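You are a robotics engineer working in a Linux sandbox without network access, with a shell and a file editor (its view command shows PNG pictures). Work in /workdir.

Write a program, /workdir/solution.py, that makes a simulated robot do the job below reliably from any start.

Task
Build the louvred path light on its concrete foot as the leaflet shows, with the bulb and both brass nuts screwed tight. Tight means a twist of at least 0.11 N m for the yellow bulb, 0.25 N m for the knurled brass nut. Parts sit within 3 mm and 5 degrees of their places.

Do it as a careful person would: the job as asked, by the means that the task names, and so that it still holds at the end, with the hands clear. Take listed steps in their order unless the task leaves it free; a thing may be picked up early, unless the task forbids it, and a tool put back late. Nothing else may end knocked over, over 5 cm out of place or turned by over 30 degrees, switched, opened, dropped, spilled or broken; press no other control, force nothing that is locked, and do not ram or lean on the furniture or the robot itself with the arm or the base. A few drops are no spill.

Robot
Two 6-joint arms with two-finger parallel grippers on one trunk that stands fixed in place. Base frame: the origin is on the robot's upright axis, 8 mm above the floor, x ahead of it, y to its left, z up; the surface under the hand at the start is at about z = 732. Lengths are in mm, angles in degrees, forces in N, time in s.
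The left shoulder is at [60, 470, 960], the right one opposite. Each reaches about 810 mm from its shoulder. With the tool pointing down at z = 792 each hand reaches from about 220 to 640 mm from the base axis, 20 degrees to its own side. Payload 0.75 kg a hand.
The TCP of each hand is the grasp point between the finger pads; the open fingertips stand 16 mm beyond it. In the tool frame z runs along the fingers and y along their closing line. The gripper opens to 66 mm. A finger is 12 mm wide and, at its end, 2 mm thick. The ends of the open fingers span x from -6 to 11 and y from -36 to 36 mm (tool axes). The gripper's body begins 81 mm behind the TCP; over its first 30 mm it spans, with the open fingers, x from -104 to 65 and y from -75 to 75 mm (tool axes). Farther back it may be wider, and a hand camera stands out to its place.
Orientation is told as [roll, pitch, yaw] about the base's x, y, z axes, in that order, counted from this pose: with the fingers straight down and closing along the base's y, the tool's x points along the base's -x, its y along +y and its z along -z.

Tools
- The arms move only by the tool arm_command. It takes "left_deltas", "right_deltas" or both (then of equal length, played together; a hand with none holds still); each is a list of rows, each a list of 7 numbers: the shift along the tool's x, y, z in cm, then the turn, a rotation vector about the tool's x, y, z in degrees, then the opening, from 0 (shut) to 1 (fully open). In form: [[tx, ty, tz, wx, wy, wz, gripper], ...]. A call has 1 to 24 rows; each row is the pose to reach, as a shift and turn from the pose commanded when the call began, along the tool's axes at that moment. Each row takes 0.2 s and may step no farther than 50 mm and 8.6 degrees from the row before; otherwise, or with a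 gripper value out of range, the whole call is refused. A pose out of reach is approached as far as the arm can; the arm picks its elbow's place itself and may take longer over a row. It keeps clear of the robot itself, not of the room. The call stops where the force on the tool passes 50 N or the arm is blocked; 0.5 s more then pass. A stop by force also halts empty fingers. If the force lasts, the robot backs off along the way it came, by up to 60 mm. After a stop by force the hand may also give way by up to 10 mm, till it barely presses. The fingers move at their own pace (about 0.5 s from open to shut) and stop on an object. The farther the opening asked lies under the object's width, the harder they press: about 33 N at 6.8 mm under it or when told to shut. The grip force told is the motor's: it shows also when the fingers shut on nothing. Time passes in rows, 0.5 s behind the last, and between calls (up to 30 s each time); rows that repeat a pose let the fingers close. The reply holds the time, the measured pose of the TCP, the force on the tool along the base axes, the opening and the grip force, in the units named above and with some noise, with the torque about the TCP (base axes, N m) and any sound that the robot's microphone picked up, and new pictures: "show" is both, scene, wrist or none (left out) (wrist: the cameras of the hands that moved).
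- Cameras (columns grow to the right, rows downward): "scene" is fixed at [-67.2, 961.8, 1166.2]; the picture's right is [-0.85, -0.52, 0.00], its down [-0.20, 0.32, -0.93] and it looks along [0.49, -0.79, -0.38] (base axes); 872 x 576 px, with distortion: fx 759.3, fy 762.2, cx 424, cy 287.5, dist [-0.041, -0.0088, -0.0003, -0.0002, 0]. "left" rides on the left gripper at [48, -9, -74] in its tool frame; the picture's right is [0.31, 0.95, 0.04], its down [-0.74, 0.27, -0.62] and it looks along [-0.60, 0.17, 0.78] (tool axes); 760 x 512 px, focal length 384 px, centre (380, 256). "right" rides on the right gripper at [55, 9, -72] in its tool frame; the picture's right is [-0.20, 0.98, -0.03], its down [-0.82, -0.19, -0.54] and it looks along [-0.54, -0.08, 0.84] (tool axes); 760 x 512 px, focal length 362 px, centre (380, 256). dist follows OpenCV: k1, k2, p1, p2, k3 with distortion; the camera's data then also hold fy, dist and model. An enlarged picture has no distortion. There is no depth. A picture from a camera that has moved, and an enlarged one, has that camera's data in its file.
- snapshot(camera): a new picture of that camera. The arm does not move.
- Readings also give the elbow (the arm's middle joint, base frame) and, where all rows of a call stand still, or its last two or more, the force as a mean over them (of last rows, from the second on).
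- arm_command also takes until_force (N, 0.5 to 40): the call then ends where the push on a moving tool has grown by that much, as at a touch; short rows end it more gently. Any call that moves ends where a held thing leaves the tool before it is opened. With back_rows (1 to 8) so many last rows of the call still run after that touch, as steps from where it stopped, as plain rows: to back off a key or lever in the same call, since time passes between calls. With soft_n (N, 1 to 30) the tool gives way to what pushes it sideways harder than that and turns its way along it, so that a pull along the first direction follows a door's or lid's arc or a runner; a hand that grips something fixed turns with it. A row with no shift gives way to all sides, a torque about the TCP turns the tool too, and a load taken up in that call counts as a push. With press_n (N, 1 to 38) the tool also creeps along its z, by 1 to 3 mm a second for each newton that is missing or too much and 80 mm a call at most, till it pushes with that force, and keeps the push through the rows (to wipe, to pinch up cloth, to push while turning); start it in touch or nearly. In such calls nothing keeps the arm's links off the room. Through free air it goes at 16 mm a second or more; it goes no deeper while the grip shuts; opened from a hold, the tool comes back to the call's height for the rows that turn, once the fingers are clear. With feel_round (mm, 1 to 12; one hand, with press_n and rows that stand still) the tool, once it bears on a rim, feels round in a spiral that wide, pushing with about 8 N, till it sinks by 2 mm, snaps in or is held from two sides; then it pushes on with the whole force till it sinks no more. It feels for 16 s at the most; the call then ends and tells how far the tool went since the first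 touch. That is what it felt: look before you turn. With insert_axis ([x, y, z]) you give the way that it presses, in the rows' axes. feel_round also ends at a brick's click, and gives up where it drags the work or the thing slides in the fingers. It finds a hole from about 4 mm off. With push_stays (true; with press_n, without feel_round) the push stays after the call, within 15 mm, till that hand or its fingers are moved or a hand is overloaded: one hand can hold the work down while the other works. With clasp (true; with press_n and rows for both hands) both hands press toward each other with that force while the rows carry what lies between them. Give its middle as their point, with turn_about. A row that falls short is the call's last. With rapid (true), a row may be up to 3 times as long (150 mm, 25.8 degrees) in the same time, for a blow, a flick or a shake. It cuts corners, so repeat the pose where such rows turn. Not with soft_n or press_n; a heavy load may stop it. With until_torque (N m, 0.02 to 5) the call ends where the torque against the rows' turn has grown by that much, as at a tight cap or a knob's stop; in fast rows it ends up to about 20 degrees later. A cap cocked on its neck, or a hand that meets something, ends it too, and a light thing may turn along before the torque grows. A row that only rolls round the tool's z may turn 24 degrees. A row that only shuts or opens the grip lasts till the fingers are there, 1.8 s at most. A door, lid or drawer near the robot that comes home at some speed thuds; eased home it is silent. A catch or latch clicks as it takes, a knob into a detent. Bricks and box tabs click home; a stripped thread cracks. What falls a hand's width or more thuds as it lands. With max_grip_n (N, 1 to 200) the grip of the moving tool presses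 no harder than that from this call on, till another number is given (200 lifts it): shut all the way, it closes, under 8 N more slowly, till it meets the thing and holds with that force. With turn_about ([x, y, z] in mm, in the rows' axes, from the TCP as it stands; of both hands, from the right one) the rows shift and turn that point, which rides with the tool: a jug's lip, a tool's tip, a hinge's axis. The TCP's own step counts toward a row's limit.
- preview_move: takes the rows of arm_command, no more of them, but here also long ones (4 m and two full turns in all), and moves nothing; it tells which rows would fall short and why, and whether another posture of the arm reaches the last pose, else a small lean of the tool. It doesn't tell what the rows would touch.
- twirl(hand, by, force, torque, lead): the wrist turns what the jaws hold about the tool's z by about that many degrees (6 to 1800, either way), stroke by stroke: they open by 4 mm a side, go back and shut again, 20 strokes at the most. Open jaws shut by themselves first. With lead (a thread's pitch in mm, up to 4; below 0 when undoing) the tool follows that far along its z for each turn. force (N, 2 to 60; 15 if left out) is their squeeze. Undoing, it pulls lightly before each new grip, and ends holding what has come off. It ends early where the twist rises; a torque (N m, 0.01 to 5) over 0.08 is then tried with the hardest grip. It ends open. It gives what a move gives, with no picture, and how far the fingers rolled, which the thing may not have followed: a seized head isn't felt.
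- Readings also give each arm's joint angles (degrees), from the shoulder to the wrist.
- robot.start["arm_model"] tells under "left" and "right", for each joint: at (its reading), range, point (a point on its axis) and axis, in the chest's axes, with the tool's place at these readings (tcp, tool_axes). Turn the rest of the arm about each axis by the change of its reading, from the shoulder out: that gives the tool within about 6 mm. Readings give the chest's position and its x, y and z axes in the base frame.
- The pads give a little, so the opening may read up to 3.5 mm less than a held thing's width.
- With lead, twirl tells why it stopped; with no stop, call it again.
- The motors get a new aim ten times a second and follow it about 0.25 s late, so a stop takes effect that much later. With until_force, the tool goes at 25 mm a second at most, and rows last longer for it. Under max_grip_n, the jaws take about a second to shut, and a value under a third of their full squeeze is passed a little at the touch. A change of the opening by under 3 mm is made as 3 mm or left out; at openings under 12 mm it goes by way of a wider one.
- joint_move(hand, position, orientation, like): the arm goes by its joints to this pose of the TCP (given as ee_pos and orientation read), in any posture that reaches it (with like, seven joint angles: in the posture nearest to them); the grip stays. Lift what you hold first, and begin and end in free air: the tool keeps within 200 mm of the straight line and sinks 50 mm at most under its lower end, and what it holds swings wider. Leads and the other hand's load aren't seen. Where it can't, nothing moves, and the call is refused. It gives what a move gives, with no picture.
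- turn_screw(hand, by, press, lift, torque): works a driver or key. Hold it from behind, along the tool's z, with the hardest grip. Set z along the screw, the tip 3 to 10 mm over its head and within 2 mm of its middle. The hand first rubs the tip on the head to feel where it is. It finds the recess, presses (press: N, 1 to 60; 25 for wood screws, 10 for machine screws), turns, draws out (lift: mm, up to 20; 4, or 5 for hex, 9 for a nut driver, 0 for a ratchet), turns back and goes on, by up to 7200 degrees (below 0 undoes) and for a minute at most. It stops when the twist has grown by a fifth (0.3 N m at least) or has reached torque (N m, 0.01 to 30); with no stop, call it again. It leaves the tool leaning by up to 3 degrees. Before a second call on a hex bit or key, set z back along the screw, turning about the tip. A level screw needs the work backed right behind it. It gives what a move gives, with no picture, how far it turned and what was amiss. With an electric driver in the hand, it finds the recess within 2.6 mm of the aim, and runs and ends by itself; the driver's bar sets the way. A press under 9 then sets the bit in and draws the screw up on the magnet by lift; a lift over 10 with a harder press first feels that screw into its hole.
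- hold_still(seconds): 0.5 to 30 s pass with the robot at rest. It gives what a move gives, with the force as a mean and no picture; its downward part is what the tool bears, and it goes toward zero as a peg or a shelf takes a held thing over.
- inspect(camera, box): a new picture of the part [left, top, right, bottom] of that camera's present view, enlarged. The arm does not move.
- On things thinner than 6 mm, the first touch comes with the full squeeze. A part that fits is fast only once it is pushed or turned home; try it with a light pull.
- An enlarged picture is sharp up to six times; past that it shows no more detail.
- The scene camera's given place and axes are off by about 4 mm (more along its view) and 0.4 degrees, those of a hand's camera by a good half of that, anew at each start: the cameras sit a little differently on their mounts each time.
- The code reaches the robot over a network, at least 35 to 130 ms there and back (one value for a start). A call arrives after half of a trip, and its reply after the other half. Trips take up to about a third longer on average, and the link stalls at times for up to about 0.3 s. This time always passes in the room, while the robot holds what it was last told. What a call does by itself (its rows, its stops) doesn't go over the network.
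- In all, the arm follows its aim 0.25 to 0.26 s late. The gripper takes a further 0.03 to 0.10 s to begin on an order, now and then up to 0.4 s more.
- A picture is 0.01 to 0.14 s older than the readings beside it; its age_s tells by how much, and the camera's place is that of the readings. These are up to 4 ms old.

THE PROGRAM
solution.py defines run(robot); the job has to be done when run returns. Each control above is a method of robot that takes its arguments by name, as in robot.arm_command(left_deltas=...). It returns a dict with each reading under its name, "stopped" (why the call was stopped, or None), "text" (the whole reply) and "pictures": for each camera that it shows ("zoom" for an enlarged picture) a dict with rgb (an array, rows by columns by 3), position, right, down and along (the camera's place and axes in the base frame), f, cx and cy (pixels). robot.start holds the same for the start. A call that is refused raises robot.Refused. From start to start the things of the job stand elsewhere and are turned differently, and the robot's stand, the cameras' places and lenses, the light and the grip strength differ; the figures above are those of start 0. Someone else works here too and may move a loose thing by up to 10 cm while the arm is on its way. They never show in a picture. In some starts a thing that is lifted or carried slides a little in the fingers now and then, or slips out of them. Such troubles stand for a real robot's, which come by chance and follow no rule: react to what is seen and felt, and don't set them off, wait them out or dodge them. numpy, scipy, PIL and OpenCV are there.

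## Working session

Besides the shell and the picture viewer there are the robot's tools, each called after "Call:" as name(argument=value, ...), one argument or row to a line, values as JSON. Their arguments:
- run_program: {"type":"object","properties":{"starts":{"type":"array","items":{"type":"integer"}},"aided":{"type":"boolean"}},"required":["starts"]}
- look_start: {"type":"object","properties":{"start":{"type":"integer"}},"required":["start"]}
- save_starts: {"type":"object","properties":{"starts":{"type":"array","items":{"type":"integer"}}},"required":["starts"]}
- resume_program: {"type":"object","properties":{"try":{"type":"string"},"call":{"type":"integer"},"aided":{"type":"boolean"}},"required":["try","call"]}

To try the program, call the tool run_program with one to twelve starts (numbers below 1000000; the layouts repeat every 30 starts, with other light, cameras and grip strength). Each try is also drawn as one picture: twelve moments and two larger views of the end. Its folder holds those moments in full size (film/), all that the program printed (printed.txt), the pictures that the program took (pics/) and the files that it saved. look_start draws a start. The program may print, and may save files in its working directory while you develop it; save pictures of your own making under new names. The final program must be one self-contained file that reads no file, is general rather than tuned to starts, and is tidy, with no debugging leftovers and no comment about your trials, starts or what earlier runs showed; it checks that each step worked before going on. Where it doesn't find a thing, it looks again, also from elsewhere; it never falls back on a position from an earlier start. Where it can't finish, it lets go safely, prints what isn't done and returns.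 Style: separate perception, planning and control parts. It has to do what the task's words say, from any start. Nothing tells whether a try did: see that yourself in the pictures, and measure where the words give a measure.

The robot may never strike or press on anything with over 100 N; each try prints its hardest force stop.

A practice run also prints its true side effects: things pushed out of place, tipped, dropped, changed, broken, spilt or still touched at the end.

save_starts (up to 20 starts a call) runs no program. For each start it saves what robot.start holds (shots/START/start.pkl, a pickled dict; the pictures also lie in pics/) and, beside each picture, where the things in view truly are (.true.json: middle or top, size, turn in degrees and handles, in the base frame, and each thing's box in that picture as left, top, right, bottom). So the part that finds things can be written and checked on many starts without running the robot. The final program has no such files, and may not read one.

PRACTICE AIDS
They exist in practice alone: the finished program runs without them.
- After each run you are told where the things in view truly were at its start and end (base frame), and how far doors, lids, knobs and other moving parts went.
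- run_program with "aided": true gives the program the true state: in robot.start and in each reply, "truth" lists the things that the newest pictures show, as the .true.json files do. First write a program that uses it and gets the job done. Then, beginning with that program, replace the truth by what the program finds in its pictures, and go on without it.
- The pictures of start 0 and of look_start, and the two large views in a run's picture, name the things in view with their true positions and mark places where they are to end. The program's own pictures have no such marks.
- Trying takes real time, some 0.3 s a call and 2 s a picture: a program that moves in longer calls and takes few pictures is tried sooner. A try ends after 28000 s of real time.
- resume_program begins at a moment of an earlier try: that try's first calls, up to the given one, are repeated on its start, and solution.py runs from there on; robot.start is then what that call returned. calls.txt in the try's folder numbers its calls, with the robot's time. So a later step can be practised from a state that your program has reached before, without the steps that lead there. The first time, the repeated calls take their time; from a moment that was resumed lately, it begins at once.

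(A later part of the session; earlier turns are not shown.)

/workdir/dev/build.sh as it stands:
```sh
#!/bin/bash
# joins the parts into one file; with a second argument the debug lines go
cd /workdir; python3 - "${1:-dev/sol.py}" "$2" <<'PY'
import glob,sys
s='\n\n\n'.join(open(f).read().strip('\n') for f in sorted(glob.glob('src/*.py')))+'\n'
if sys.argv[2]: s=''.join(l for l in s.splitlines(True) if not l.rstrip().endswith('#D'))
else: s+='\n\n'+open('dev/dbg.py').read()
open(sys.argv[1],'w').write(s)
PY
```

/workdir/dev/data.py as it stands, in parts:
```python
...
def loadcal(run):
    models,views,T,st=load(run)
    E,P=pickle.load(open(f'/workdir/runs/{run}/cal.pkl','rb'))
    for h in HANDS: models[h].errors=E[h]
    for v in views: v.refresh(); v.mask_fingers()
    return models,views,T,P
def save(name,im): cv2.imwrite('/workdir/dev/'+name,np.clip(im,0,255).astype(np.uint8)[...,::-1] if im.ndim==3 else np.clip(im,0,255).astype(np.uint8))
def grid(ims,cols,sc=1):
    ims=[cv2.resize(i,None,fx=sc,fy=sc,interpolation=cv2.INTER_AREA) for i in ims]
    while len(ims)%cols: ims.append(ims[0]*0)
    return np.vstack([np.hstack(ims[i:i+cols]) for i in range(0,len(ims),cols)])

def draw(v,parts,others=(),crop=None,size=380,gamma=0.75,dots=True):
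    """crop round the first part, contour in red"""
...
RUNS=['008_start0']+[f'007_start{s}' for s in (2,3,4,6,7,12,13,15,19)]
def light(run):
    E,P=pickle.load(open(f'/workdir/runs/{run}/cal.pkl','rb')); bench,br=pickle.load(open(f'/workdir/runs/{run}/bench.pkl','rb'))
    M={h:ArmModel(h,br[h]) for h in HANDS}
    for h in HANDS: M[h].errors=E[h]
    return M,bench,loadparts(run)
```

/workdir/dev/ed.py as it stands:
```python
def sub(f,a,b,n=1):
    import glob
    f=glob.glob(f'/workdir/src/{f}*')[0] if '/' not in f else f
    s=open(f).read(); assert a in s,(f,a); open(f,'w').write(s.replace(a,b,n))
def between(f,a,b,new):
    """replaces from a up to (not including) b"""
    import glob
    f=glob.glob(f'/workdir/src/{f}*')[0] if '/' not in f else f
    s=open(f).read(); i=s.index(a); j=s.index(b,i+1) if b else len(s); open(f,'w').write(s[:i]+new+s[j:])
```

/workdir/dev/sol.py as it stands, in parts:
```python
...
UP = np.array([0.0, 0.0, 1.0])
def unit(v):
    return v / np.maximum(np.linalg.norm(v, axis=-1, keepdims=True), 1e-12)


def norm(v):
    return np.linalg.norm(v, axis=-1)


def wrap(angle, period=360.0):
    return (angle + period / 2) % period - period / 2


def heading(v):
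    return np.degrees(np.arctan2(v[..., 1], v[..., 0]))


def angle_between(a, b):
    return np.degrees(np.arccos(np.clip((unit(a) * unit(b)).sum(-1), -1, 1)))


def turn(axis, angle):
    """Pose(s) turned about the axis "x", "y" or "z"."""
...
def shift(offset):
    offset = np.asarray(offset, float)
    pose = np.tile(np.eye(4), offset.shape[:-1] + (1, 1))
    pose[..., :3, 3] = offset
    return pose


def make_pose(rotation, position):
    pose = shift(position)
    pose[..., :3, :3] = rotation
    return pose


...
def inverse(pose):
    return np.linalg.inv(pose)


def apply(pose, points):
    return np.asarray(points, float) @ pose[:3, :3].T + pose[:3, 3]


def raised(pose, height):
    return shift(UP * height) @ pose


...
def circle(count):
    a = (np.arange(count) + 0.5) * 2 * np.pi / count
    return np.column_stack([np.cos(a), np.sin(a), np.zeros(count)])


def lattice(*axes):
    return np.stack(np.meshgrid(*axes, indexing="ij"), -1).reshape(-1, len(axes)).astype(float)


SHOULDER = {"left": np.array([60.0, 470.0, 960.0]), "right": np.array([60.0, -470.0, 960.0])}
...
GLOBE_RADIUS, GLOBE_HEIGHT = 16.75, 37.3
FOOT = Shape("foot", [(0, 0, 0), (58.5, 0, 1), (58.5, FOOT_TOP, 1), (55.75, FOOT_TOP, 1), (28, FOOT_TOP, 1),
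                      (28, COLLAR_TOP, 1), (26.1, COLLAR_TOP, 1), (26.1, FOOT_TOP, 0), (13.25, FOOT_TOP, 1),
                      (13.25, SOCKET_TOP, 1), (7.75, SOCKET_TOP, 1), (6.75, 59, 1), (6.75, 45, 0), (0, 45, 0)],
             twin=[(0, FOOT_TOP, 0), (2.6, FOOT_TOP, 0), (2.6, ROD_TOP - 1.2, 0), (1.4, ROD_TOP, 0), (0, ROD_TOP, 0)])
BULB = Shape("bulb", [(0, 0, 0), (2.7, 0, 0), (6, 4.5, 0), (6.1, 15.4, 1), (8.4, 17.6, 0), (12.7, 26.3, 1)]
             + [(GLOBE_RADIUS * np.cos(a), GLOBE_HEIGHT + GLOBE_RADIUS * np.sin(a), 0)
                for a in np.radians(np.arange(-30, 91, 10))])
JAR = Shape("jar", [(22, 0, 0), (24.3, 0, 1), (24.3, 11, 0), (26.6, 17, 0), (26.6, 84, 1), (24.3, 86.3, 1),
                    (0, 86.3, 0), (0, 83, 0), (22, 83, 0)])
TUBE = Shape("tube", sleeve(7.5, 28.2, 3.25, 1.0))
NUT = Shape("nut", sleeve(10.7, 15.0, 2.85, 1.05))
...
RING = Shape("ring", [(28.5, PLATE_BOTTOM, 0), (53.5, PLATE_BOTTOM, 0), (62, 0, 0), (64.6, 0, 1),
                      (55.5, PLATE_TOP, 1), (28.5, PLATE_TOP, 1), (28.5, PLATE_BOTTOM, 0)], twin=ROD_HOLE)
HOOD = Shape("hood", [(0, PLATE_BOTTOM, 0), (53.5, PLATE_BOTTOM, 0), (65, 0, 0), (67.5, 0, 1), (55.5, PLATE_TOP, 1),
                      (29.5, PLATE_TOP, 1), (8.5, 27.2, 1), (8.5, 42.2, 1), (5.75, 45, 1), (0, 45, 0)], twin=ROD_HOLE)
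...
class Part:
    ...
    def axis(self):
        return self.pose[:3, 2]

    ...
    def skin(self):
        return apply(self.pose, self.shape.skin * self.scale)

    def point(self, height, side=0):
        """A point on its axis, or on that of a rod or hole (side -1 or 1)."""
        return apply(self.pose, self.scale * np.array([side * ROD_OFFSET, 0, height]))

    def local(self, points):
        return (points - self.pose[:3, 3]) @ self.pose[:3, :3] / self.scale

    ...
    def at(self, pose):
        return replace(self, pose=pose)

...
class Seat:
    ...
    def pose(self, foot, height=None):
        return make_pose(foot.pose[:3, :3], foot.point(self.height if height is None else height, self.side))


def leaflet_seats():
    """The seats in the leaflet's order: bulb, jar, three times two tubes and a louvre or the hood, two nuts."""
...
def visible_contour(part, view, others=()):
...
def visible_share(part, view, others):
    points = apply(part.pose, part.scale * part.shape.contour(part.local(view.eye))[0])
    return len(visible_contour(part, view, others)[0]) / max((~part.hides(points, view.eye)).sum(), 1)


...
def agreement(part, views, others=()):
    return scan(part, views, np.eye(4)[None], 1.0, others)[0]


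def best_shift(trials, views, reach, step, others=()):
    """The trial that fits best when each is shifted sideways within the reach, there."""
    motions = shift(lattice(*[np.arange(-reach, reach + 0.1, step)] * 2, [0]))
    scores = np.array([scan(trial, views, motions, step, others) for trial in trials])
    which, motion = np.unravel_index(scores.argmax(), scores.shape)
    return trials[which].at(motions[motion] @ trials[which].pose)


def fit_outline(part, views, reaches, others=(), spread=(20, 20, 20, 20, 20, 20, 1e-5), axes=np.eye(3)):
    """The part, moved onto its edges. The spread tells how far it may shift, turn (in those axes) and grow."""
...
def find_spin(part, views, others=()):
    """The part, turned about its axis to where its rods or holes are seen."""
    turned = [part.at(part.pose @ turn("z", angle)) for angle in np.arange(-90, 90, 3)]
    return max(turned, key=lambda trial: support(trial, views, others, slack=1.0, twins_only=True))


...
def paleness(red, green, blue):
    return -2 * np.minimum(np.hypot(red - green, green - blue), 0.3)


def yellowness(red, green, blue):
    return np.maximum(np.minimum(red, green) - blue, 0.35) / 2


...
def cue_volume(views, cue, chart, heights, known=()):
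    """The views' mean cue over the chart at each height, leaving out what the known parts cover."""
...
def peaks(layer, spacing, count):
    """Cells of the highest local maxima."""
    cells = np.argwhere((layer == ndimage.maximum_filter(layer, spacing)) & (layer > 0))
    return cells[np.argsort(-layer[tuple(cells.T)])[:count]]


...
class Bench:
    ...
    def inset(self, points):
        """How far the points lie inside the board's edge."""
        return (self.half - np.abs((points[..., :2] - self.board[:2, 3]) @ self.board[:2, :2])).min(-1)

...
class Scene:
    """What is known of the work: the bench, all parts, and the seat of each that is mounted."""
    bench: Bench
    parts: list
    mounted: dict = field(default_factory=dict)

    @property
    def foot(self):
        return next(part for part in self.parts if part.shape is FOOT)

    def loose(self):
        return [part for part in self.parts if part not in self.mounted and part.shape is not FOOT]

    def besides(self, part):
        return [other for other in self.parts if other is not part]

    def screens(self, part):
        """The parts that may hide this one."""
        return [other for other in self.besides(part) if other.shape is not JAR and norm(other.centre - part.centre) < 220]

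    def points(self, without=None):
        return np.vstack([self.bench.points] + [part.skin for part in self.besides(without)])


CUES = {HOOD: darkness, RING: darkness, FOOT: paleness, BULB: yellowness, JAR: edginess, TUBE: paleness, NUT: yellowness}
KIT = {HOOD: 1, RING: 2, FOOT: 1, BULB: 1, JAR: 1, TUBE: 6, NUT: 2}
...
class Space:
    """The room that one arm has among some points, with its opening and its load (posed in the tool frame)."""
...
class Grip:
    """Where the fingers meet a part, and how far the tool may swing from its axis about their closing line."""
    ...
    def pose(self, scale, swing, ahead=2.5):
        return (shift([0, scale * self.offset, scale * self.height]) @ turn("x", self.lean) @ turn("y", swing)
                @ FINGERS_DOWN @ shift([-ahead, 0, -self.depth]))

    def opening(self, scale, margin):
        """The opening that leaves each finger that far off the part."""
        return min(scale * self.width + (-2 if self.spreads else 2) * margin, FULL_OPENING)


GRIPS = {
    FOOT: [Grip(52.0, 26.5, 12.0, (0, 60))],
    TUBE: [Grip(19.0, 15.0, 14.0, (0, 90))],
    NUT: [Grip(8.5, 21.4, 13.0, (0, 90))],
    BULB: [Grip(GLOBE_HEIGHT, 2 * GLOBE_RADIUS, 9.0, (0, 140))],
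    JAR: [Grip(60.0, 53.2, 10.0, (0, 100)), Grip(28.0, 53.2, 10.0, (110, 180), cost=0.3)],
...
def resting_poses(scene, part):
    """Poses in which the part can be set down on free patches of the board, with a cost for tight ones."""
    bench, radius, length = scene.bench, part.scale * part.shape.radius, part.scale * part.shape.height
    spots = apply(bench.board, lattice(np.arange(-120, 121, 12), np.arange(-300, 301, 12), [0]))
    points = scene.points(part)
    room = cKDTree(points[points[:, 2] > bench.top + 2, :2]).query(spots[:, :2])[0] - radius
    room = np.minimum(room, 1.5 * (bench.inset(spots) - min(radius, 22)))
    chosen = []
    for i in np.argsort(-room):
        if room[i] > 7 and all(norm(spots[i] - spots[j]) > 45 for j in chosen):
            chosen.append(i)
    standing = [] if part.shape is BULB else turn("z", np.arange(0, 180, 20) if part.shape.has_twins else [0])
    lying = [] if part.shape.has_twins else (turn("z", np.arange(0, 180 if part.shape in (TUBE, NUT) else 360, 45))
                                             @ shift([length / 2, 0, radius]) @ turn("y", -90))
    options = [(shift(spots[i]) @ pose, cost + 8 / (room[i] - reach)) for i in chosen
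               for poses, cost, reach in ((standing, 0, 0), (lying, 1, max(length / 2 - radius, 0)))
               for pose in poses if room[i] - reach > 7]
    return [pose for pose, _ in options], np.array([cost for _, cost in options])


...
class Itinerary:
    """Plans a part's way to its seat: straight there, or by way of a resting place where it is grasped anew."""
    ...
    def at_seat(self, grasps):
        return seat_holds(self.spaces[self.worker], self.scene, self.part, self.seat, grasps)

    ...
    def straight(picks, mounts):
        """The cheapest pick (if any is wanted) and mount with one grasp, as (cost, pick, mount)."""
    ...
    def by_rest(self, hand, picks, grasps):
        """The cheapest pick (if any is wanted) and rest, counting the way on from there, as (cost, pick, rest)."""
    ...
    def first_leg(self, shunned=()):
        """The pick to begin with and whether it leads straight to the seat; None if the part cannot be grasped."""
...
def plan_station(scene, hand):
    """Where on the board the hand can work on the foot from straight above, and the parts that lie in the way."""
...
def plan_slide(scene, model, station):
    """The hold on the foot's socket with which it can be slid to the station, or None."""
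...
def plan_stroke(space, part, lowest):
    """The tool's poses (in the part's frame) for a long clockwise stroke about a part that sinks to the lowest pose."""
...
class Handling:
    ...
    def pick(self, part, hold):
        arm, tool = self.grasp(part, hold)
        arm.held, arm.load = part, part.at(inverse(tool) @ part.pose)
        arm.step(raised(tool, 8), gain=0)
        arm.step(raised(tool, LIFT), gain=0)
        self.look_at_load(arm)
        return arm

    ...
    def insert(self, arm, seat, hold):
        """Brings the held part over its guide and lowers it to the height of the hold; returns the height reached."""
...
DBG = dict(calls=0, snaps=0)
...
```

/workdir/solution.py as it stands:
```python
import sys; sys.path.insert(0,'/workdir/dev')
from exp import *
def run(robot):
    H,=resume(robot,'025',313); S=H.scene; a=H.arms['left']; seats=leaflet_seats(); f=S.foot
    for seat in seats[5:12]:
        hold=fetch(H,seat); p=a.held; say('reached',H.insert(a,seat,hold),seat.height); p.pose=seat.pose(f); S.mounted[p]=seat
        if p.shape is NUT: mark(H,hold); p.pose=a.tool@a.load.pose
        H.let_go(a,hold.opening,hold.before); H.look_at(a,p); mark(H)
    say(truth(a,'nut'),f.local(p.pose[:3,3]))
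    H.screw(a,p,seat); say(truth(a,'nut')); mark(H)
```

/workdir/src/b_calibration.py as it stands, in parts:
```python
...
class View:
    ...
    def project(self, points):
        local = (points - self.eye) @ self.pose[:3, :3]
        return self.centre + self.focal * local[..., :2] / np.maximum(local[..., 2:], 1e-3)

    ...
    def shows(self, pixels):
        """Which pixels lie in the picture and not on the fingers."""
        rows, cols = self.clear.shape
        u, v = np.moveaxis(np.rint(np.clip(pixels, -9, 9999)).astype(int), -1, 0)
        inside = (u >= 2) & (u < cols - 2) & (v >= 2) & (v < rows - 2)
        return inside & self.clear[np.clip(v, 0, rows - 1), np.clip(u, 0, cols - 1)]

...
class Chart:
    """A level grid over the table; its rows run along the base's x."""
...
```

View /workdir/dev/m.png

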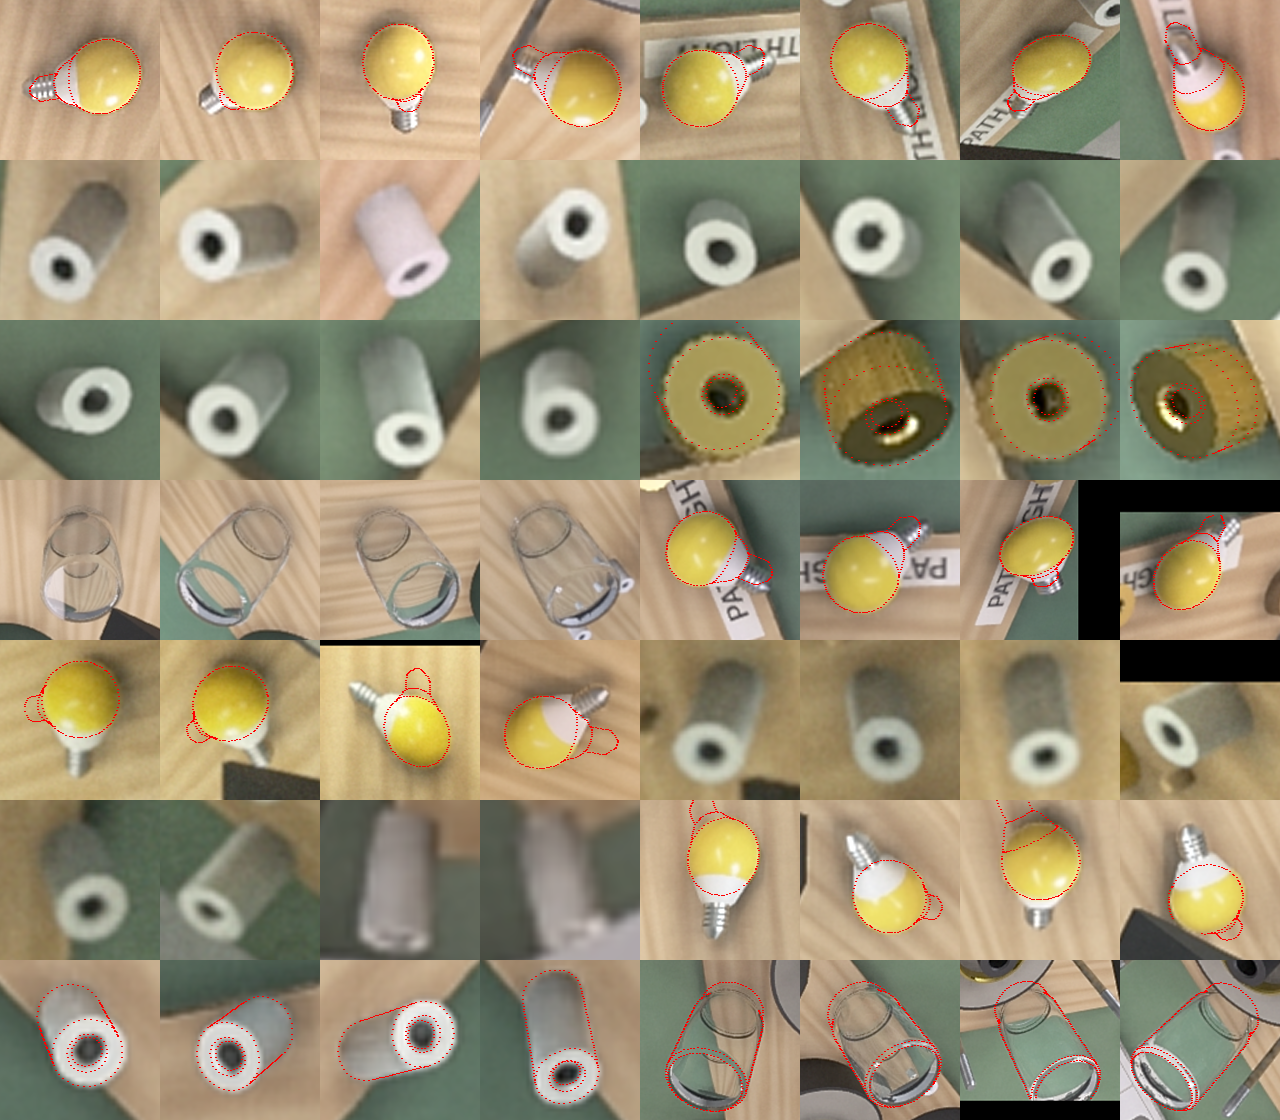

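```bash
cd /workdir && export OMP_NUM_THREADS=1 OPENBLAS_NUM_THREADS=1 && python3 - <<'E'
import sys; sys.path.insert(0,'/workdir/dev')
from ed import *
between('d_finding','CUES = {',None,'''KIT = {HOOD: 1, RING: 2, FOOT: 1, BULB: 1, JAR: 1, NUT: 2, TUBE: 6}
CUES = {HOOD: darkness, RING: darkness, FOOT: paleness, BULB: yellowness, JAR: edginess, NUT: yellowness, TUBE: whiteness}


def stances(shape, scale, tilts, step):
    """Poses of a part that rests at these tilts, turned all round, from the ground below its middle."""
    middle = GLOBE_HEIGHT if shape is BULB else shape.height / 2
    poses = []
    for tilt in tilts:
        tipped = turn("y", tilt) @ shift(-UP * scale * middle)
        tipped = raised(tipped, -apply(tipped, scale * shape.skin)[:, 2].min())
        poses.extend(turn("z", np.arange(0, 360, step) if tilt % 180 else [0]) @ tipped)
    return poses


def template(shape):
    """Points at which a part shows its cue, and points around it at which it does not."""
    if shape is JAR:
        rims = shape.corners[shape.corners[:, 12] > 0, :3][::2]
        return rims, rims * [1.2, 1.2, 1]
    reach = 4 + shape.radius / 4
    points = np.random.default_rng(0).uniform([-shape.radius - reach] * 2 + [-reach],
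                                              [shape.radius + reach] * 2 + [shape.height + reach], (9000, 3))
    distance = shape.distance(points)
    return points[(distance < 0) & (distance > -5)][:100], points[(distance > 3) & (distance < reach + 2)][:200]


def likely_places(views, bench, shape, known, count):
    """Places on the bench above which the part's colour or rims show best, standing or lying."""
    chart, scale, (on, off) = Chart(2), bench.scale, template(shape)
    pitch = 2 if shape is JAR else 4
    heights = np.arange(bench.table, bench.top + scale * min(shape.height, JAR.height) + 8, pitch)
    volume = np.pad(cue_volume(views, CUES[shape], chart, heights, known), ((0, 0), (50, 50), (50, 50)), "edge")
    floor = chart.points(bench.ground(chart.points(0)))
    within = (bench.inset(floor) > -190) & ((floor - bench.leaflet[:3, 3]) @ bench.leaflet[:3, 2] > 0)

    def mean_cue(points, ground):
        points = points[(points[:, 2] > -1) & (points[:, 2] + ground < heights[-1])]
        cells = np.rint((points + UP * (ground - bench.table)) / [2, 2, pitch]).astype(int) + [50, 50, 0]
        return sum(volume[k, i:i + chart.shape[0], j:j + chart.shape[1]] for i, j, k in cells) / len(cells)

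    def score(pose):
        layers = [mean_cue(apply(pose, scale * on), ground) - mean_cue(apply(pose, scale * off), ground)
                  for ground in (bench.top, bench.table)]
        return np.where(floor[..., 2] == bench.top, *layers) * within

    places = []
    for tilt in (0,) if shape.has_twins else (0, 90):
        scores = np.max([score(pose) for pose in stances(shape, scale, [tilt], 8 if shape is JAR else 45)], 0)
        found = floor[tuple(peaks(scores, int(shape.radius) + 5, count).T)]
        places += [place for place in found if all(norm(place - other) > 7 for other in places)]
    return places


def nearest_views(views, part, count=8):
    seeing = [view for view in views if view.shows(view.project(part.skin[::10])).mean() > 0.6]
    return sorted(seeing, key=lambda view: norm(view.eye - part.centre))[:count]


def fit_near(place, shape, views, scene, growth):
    """The part that fits best near a place, however it rests there, and how well it fits."""
    bench = scene.bench
    upright = Part(shape, make_pose(bench.board[:3, :3], place), bench.scale)
    views, others = nearest_views(views, upright), scene.screens(upright)
    grounds = np.unique(bench.ground(place + (upright.size + 8) * circle(8))) - place[2]
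    if shape.has_twins:
        poses, search = stances(shape, bench.scale, (0, 5.5, 9.5), 45), (36, 3)
    else:
        tilts = (0, 90, 72) if shape is BULB else (0, 90, 180) if len(grounds) == 1 else (0, 90, 180, 30, 60)
        poses, search = stances(shape, bench.scale, tilts, 8 if shape is JAR else 16), (9, 1.5)
    part = best_shift([upright.at(raised(upright.pose, ground) @ pose) for ground in grounds for pose in poses],
                      views[:5], *search, others)
    part = fit_outline(part, views, (3, 3, 2, 1.4, 1, 1)[2 * (shape.radius < 15):], others, (5, 5, 2, 4, 4, 10, growth))
    return agreement(part, views, others), part


def find_parts(views, scene, shape, count, growth=1e-5):
    """Up to that many more parts of a shape: those whose outlines the views bear out best."""
    fits = [fit_near(place, shape, views, scene, growth)
            for place in likely_places(views, scene.bench, shape, scene.parts, 2 * KIT[shape] + 6)]
    DBG['found'] = fits  #D
    parts = []
    for backing, part in sorted(fits, key=lambda option: -option[0]):
        if backing > 0.4 and all(other.distance(part.skin).min() > -2.5 and norm(other.centre - part.centre) > 9
                                 for other in scene.parts + parts):
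            parts.append(find_spin(part, nearest_views(views, part), scene.screens(part)) if shape.has_twins else part)
    return parts[:count]
''')
sub('d_finding','def yellowness','''def whiteness(red, green, blue):
    return paleness(red, green, blue) + 0.5 * (blue - np.median(blue[::8, ::8]))


def yellowness''')
E
dev/build.sh; cd dev; cat > tfind.py <<'E'
from data import *
for run in sys.argv[1:] or RUNS:
    M,views,T,P=loadcal(run); _,bench,true=light(run); S=Scene(bench,[]); o=[]; t=time.time()
    for shape,n in KIT.items():
        got=find_parts(views,S,shape,n); S.parts+=got
        def ok(p):
            q=min([q for q in true if q.shape is shape],key=lambda q:norm(q.centre-p.centre)); d=norm(q.centre-p.centre); a=angle_between(q.axis,p.axis); a=min(a,180-a) if shape in (TUBE,NUT) else a
            if shape.has_twins and p in got: a=max(a,abs(wrap(heading(p.pose[:3,0])-heading(q.pose[:3,0]),180)))
            return d<2.5 and a<9,d
        F=DBG['found']; good=[max([s for s,p in F if ok(p)[0] and norm(p.centre-q.centre)<9],default=0) for q in true if q.shape is shape]; bad=max([f for f in F if ok(f[1])[1]>9],key=lambda f:f[0])
        o.append(f"{shape.name} {100*min(good):.0f}/{100*bad[0]:.0f}"+'!'*(n-sum(ok(p)[0] for p in got))+(f" {apply(inverse(bench.board),bad[1].centre).round()} {bad[1].axis[2]:.1f}" if bad[0]>min(good)-.1 else ''))
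    print(run[4:],'%.0fs'%(time.time()-t),' | '.join(o),flush=True)
E
(python3 tfind.py 008_start0 007_start{2,3,4,6} > a.txt 2>&1 & python3 tfind.py 007_start{7,12,13,15,19} > b.txt 2>&1; wait); cat a.txt b.txt
```

```text
start0 89s hood 59/37 | ring 69/83! [  80. -225.    4.] 1.0 | foot 64/12 | bulb 77/51 | jar 57/18 | nut 71/29 | tube 69/83 [ 58. -23.  14.] 1.0
start2 81s hood 59/38 | ring 66/71! [ 110. -220.    2.] 1.0 | foot 59/13 | bulb 0/21! [-158.  -31.    2.] 0.3 | jar 48/24 | nut 69/32 | tube 71/84 [ 45. -27.  14.] -1.0
start3 84s hood 61/44 | ring 65/46 | foot 64/16 | bulb 63/24 | jar 57/25 | nut 73/33 | tube 63/82 [52. 28. 14.] -1.0
start4 79s hood 56/34 | ring 58/48 | foot 63/13 | bulb 0/17! [-117.  394.    5.] -0.0 | jar 53/20 | nut 68/32 | tube 58/86! [ 63. -19.  14.] -1.0
start6 75s hood 59/37 | ring 63/74! [  81. -166.    4.] 1.0 | foot 61/17 | bulb 69/21 | jar 50/20 | nut 68/33 | tube 55/40
start7 89s hood 58/38 | ring 70/45 | foot 61/11 | bulb 62/59 [ 117. -278.    2.] 0.3 | jar 56/25 | nut 64/30 | tube 59/81! [ 61. -39.  14.] 1.0
start12 77s hood 56/36 | ring 63/66! [  69. -267.    3.] 1.0 | foot 56/14 | bulb 63/53 [193. 479.  20.] 1.0 | jar 54/17 | nut 71/17 | tube 71/49
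start13 79s hood 62/38 | ring 73/47 | foot 62/15 | bulb 69/18 | jar 59/26 | nut 60/26 | tube 50/73 [ 87. -34.  15.] -1.0
start15 74s hood 59/39 | ring 65/49 | foot 62/8 | bulb 60/18 | jar 53/17 | nut 51/34 | tube 55/57! [-65. 266.   6.] 0.0
start19 82s hood 52/37 | ring 67/44 | foot 78/13 | bulb 68/19 | jar 51/29 | nut 69/24 | tube 68/76 [206. -37.   3.] 1.0
```

```bash
cd /workdir/dev && export OMP_NUM_THREADS=1 OPENBLAS_NUM_THREADS=1 && cat > t.py <<'E'
from data import *
ims=[]
for run,s,pl in (('007_start2',TUBE,[45,-27,0]),('007_start4',TUBE,[63,-19,0]),('007_start15',TUBE,[-65,266,0]),('007_start7',BULB,[117,-278,0]),('007_start2',BULB,None),('007_start4',BULB,None)):
    M,views,T,P=loadcal(run); _,bench,true=light(run)
    S=Scene(bench,[p for p in true if list(KIT).index(p.shape)<list(KIT).index(s)])
    if pl is None:
        q=[q for q in true if q.shape is s][0]; L=likely_places(views,bench,s,S.parts,8); pl=min(L,key=lambda p:norm(p-q.point(GLOBE_HEIGHT))); print(pl,q.point(GLOBE_HEIGHT))
    else: pl=apply(bench.board,pl)
    a,p=fit_near(pl,s,views,S,1e-5); near=nearest_views(views,p); print(a,[len(visible_contour(p,v,S.screens(p))[0]) for v in near])
    ims+=[draw(v,[p],others=S.screens(p),size=160) for v in near[:4]]
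save('m.png',grid(ims,8))
E
python3 t.py
```

```text
0.8467359155174193 [36, 38, 0, 0, 0, 0, 0, 0]
0.8765258681908082 [35, 0, 0, 27, 36, 35, 0, 35]
0.5586730053980057 [16, 43, 45, 42, 25, 22, 45, 44]
0.5110235915386251 [16, 8, 11, 24, 15, 19, 17, 19]
[468.   180.   750.26] [470.76 187.55 767.17]
0.5677141963084339 [163, 100, 138, 151, 160, 125, 103, 159]
[610.   386.   733.01] [612.08 386.33 751.29]
0.673584051693187 [152, 161, 138, 127, 89, 166, 87, 148]
```

View /workdir/dev/m.png

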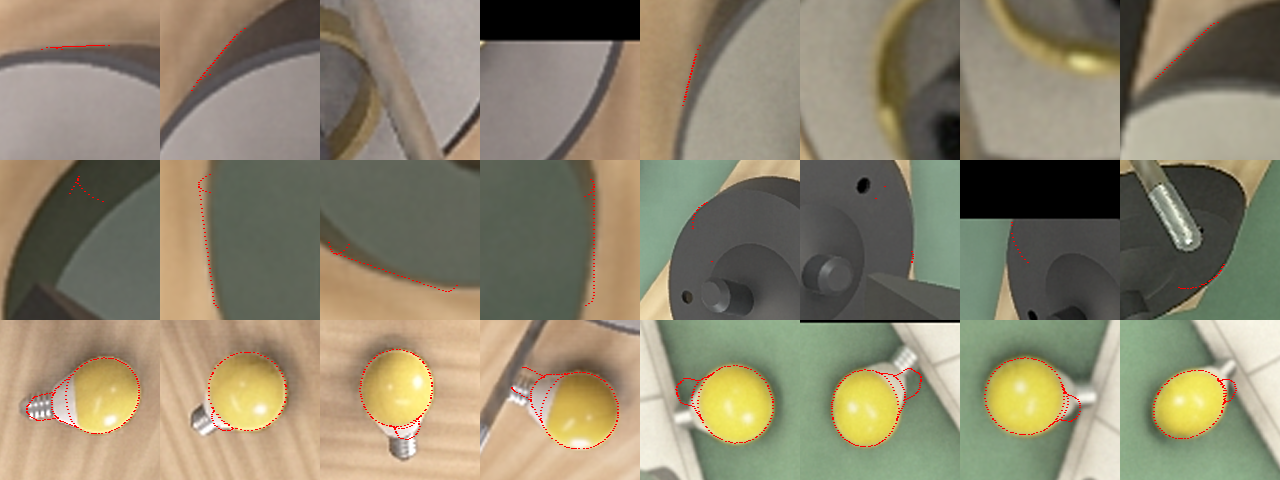

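```bash
cd /workdir && export OMP_NUM_THREADS=1 OPENBLAS_NUM_THREADS=1 && python3 - <<'E'
import sys; sys.path.insert(0,'/workdir/dev')
from ed import *
sub('d_finding','''def fit_near(''','''def aim_bulb(bulb, views):
    """The bulb, turned about its globe so that its neck lies where the globe is not yellow."""
    globe = bulb.point(GLOBE_HEIGHT)
    around = unit(np.random.default_rng(0).normal(size=(800, 3)))
    bare = np.zeros(len(around))
    for view in views:
        colours = np.log(view.colours(view.project(globe + bulb.scale * GLOBE_RADIUS * around)) + 8)
        bare += np.where(yellowness(*colours.T) > 0.25, -1, 1) * (around @ unit(view.eye - globe) > 0.4)
    bearings, tilts = lattice(np.arange(0, 360, 4), [0, 75, 90, 100]).T
    poses = shift(globe) @ turn("z", bearings) @ turn("y", tilts) @ shift(-UP * bulb.scale * GLOBE_HEIGHT)
    return bulb.at(poses[((poses[:, :3, 2] @ around.T < -0.65) @ bare).argmax()])


def fit_near(''')
sub('d_finding','''    part = fit_outline(part, views, (3, 3, 2, 1.4, 1, 1)[2 * (shape.radius < 15):], others, (5, 5, 2, 4, 4, 10, growth))
    return agreement(part, views, others), part''','''    part = fit_outline(aim_bulb(part, views) if shape is BULB else part, views,
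                       (3, 3, 2, 1.4, 1, 1)[2 * (shape.radius < 15):], others, (5, 5, 2, 8, 8, 10, growth))
    in_sight = np.mean([visible_share(part, view, others) for view in views] or 0)
    return agreement(part, views, others) * min(in_sight / 0.7, 1), part''')
E
dev/build.sh; cd dev; (python3 tfind.py 008_start0 007_start{2,3,4,6} > a.txt 2>&1 & python3 tfind.py 007_start{7,12,13,15,19} > b.txt 2>&1; wait); cat a.txt b.txt; cat ../runs/008_start0/solution.py 2>/dev/null | head -40
```

```text
start0 88s hood 59/38 | ring 69/32 | foot 64/12 | bulb 77/51 | jar 57/18 | nut 71/17 | tube 69/39
start2 80s hood 59/38 | ring 66/30 | foot 59/11 | bulb 67/10 | jar 48/24 | nut 69/18 | tube 71/38
start3 79s hood 61/44 | ring 65/40 | foot 63/16 | bulb 64/10 | jar 57/25 | nut 73/34 | tube 63/36
start4 76s hood 56/33 | ring 58/36 | foot 62/13 | bulb 66/65 [248. 138.  -4.] 1.0 | jar 53/20 | nut 68/33 | tube 58/40
start6 69s hood 59/38 | ring 63/29 | foot 61/16 | bulb 69/13 | jar 50/20 | nut 68/40 | tube 55/27
start7 89s hood 58/38 | ring 70/34 | foot 61/11 | bulb 62/46 | jar 56/25 | nut 64/24 | tube 58/31
start12 76s hood 56/36 | ring 63/27 | foot 55/14 | bulb 63/45 | jar 54/18 | nut 71/16 | tube 71/45
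start13 74s hood 62/38 | ring 72/42 | foot 62/15 | bulb 69/13 | jar 59/27 | nut 60/20 | tube 50/37
start15 70s hood 59/39 | ring 65/38 | foot 62/8 | bulb 60/12 | jar 53/17 | nut 51/27 | tube 55/42
start19 76s hood 52/37 | ring 66/34 | foot 78/12 | bulb 68/14 | jar 51/28 | nut 69/34 | tube 68/36
import sys; sys.path.insert(0,'/workdir/dev')
import sol, pickle, time
from sol import *
sol.FINGER_PIECES=[]
SURVEY={'left':[(-22,-20,121,27,68,103),(0,7,105,31,52,59),(16,-9,126,-24,19,31),(8,-5,116,-15,93,-8),(2,-25,121,10,86,-10),(-1,23,86,46,88,-27),(3,3,109,-25,48,-45),(-5,31,54,-14,116,-101),(-6,-18,125,-25,54,-113),(27,-23,127,-28,65,-90),(-2,5,97,15,54,-134),(30,13,95,27,59,-95),(52,28,66,9,106,49),(64,-5,114,-24,51,125),(43,37,46,-16,88,116),(36,26,69,-15,71,49)],
'right':[(44,29,58,0,68,130),(52,8,102,24,50,26),(43,7,107,-10,21,14),(68,37,51,-14,108,-19),(21,37,61,48,90,-16),(41,38,48,6,69,-74),(48,35,52,-12,74,-103),(37,9,102,-31,52,-100),(50,-24,135,-24,56,-2),(24,-7,122,33,51,-56),(7,-22,131,23,57,-76),(8,-24,126,11,75,-82),(11,11,94,22,54,-141),(1,38,48,14,115,-119),(9,27,68,4,105,139),(20,0,100,0,70,30)]}
def lean(h,p,tilt,roll=0,side=0):
    return shift(p)@turn('z',heading(np.array(p)-SHOULDER[h])+side)@turn('y',-tilt)@turn('z',roll)@FINGERS_DOWN
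def run(robot):
    log=[]; extra=[]
    A={h:Arm(robot,h) for h in HANDS}
    def note(L,a,tag,pic): L.append(dict(h=a.hand,tag=tag,r={k:v for k,v in a.reply.items() if k not in('pictures','text')},pic=pic))
    for h,a in A.items(): a.jump(np.array(SURVEY[h][0],float))
    for k in range(16):
        G={h:np.array(SURVEY[h][k],float) for h in A}
        n=max(len(joint_path(h,A[h].aim,G[h],55,18)) for h in A)
        r=robot.arm_command(**{h+'_deltas':a.rows(joint_path(h,a.aim,G[h],55,18,n)+[G[h]]*2) for h,a in A.items()},rapid=True,show='wrist')
        for h,a in A.items():
            a.take(r); note(log,a,k,r['pictures'][h])
    L=A['left']; R=A['right']
    def go(a,q):
        a.follow(joint_path(a.hand,a.aim,q)+[q],rapid=True)
    # own fingers at several openings, against the leaflet and the board
    go(L,solve_joints('left',lean('left',[560,300,960],60)))
    for w in (66,50,34,20,13,0):
        L.opening=w; L.follow([L.aim]*3); note(extra,L,('own',w),robot.snapshot(camera='left')['pictures']['left'])
    L.opening=66
    # left gripper seen by the right camera
    go(L,solve_joints('left',lean('left',[380,120,900],0)))
    pose=lean('right',[345,-90,985],75,0,0)
    best=None
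    for tilt in range(20,100,5):
      for roll in range(-180,180,10):
        for side in range(-40,41,10):
            P=lean('right',[330,-110,940],tilt,roll,side); q=solve_joints('right',P)
            if np.isnan(q).any() or abs(q[3])>80 or abs(q[5])>120 or q[4]<15: continue
            C=P@R.model.bracket; e=angle_between(C[:3,2]-0.2*C[:3,1],np.array([380,120,960])-C[:3,3])+abs(C[2,3]-950)*0.1
            if best is None or e<best[0]: best=(e,q)
    print(best); go(R,best[1])
    q=L.aim.copy()
```

```bash
cd /workdir && export OMP_NUM_THREADS=1 OPENBLAS_NUM_THREADS=1 && python3 - <<'E'
import sys; sys.path.insert(0,'/workdir/dev')
from ed import *
sub('d_finding','def aim_bulb(bulb, views):','def aim_bulb(bulb, views, bench):')
sub('d_finding','aim_bulb(part, views)','aim_bulb(part, views, bench)')
sub('d_finding','''[0, 75, 90, 100]).T''','''[0] if globe[2] > bench.top + 30 else [75, 90, 100]).T''')
sub('d_finding','''    mounted: dict = field(default_factory=dict)
''','''    mounted: dict = field(default_factory=dict)
    station: np.ndarray = None  # where the foot is to stand
''')
sub('f_grasps','''    TUBE: [Grip(19.0, 15.0, 14.0, (0, 90))],
    NUT: [Grip(8.5, 21.4, 13.0, (0, 90))],''','''    TUBE: [Grip(19.0, 15.0, 14.0, (0, 90)), Grip(14.1, 28.2, 14.0, (0, 0), lean=90.0, cost=1.0)],
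    NUT: [Grip(8.5, 21.4, 13.0, (0, 90)), Grip(7.5, 15.0, 14.0, (0, 0), lean=90.0, cost=1.0)],''')
sub('f_grasps','''    points = scene.points(part)
''','''    lane = np.linspace(scene.foot.pose[:3, 3], scene.station[:3, 3], 10)[:, None] + 20 * UP
    points = np.vstack([scene.points(part), *(lane + 35 * circle(12)), *(lane + 72 * circle(40))])
''')
E
dev/build.sh; cd dev; cat > tplan.py <<'E'
from data import *
for run in sys.argv[1:] or RUNS:
    M,bench,parts=light(run); S=Scene(bench,parts); w='left'; o=[]; t0=time.time()
    tilt=lambda T:round(float(angle_between(T[:3,2],-UP)))
    def carry(p,seat):
        s=p.shape.name[0].upper()+':'
        for k in range(4 if seat else 1):
            I=Itinerary(S,M,w,p,seat); cost,pick,direct=I.first_leg()
            if pick is None: s+='NONE'; break
            g=[(pick.grip,inverse(p.pose)@pick.tool)]
            if direct: _,_,m=I.straight(None,I.at_seat(g)); d=S.foot.local(m.pose[:3,3])[2]-seat.height; s+=f"{tilt(pick.tool)}{'s'*pick.grip.spreads}>{tilt(m.tool)}"+f"({cost:.1f})"*int(cost>2)+(f'drop{d:.0f}' if d>1 and p.shape is TUBE else ''); break
            _,_,m=I.by_rest(pick.hand,None,g); s+=f'{pick.hand[0]}{tilt(pick.tool)}>{tilt(m.tool)}{"_"*int(m.pose[2,2]<.5)},'; p.pose=m.pose
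        o.append(s)
    S.station,bl=plan_station(S,w); d=norm((S.station-S.foot.pose)[:3,3])
    for p in bl: carry(p,None)
    if d>1: h=plan_slide(S,M[w],S.station); o.append(f'slide{d:.0f}@{h and tilt(h.tool)}'); S.foot.pose=S.station
    for seat in leaflet_seats():
        c=sorted([p for p in S.loose() if p.shape is seat.shape],key=lambda p:norm(p.centre-SHOULDER[w])); p=c[0]; carry(p,seat)
        if p.shape in (BULB,NUT):
            p.pose=seat.pose(S.foot,seat.entry-3); k=plan_stroke(Space(M[w],bench,S.points(p),GRIPS[p.shape][0].opening(p.scale,3)),p,seat.pose(S.foot)); o[-1]+=f'[{5*len(k)-5}]'
        p.pose=seat.pose(S.foot); S.mounted[p]=seat
    print(run[4:],int(norm((S.foot.centre-SHOULDER[w])[:2])),'%.0fs'%(time.time()-t0),*o,flush=True)
E
(python3 tplan.py 008_start0 007_start{2,3,4,6} > a.txt 2>&1 & python3 tplan.py 007_start{7,12,13,15,19} > b.txt 2>&1; wait); cat a.txt b.txt
```

```text
start0 438 8s slide52@30 B:NONE[80] J:10>10 T:10>10 T:10>10 R:22>22 T:10>10 T:20>20 R:32>28 T:r20>20,10>10 T:r20>20,10>10 H:40>40(2.2) N:20>20[285] N:r10>10,10>10[285]
start2 512 11s slide91@30 B:l15>0_,40>50[80] J:30>30 T:20>20 T:20>20 R:20>20 T:30>30 T:40>40(2.3) R:22>22 T:r0>0,20>20 T:r40>50,20>20 H:r40>40,40>40(2.5) N:40>40[285] N:r0>0,20>20[285]
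start3 491 9s slide196@30 B:r21>20_,40>50[80] J:0>0 T:11>10 T:11>10 R:18>22 T:20>20 T:30>30 R:18>20 T:r30>60,10>10 T:r10>10,10>10 H:r20>20,10>10 N:10>10[285] N:r10>10,10>10[285]
start4 447 10s B:28>50[80] J:20>20 T:10>10 T:l1>0_,40>50 R:22>22 T:0>0 T:20>20 R:18>22 T:30>30 T:r10>10,0>0 H:20>20 N:40>40(2.0)[285] N:r10>10,0>0[285]
start6 437 19s slide25@30 B:9>10[80] J:1>0 T:10>10 T:10>10 R:0s>0(2.3) T:30>60(3.3) T:0>0 R:12>20 T:20>20 T:20>20 H:20>20 N:30>30[285] N:r10>10,10>10[285]
start7 469 9s slide160@30 B:l24>11_,40>50[80] J:10>10 T:10>10 T:31>60(2.5) R:22>22 T:30>30 T:30>30 R:20>20 T:30>30 T:50>50(3.1) H:r40>40,10>10 N:20>20[285] N:r20>20,10>10[285]
start12 452 5s J:l1>0, T:l10>10, slide189@30 B:41>50[80] J:10>10 T:10>10 T:10>10 R:21>20 T:10>10 T:10>10 R:20>20 T:20>20 T:20>20 H:40>40(2.3) N:1>0[285] N:20>20[285]
start13 440 14s slide60@30 B:31>60(2.9)[80] J:l35>20_,50>40 T:10>10 T:10>10 R:0s>0 T:10>10 T:20>20 R:22>22 T:l11>10_,40>50 T:r10>10,10>10 H:30>30 N:20>20[285] N:40>50(2.2)[285]
start15 555 24s slide101@40 B:l18>20_,40>50[80] J:20>20 T:10>10 T:r31>30,20>20(2.9)drop60 R:22>22 T:r1>0,20>20 T:r20>20,20>20(2.3)drop24 R:22>28 T:r20>20,20>20 T:r20>20,20>20 H:r40>40,30>30 N:r30>30,30>30[285] N:r30>30,30>30[-5]
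start19 443 7s slide220@30 B:l19>20_,40>50[80] J:10>10 T:14>10 T:20>20 R:20>20 T:20>20 T:19>20 R:18>20 T:20>20 T:40>40(2.0) H:40>40(2.1) N:40>40(2.8)[285] N:r20>20,10>10[285]
```

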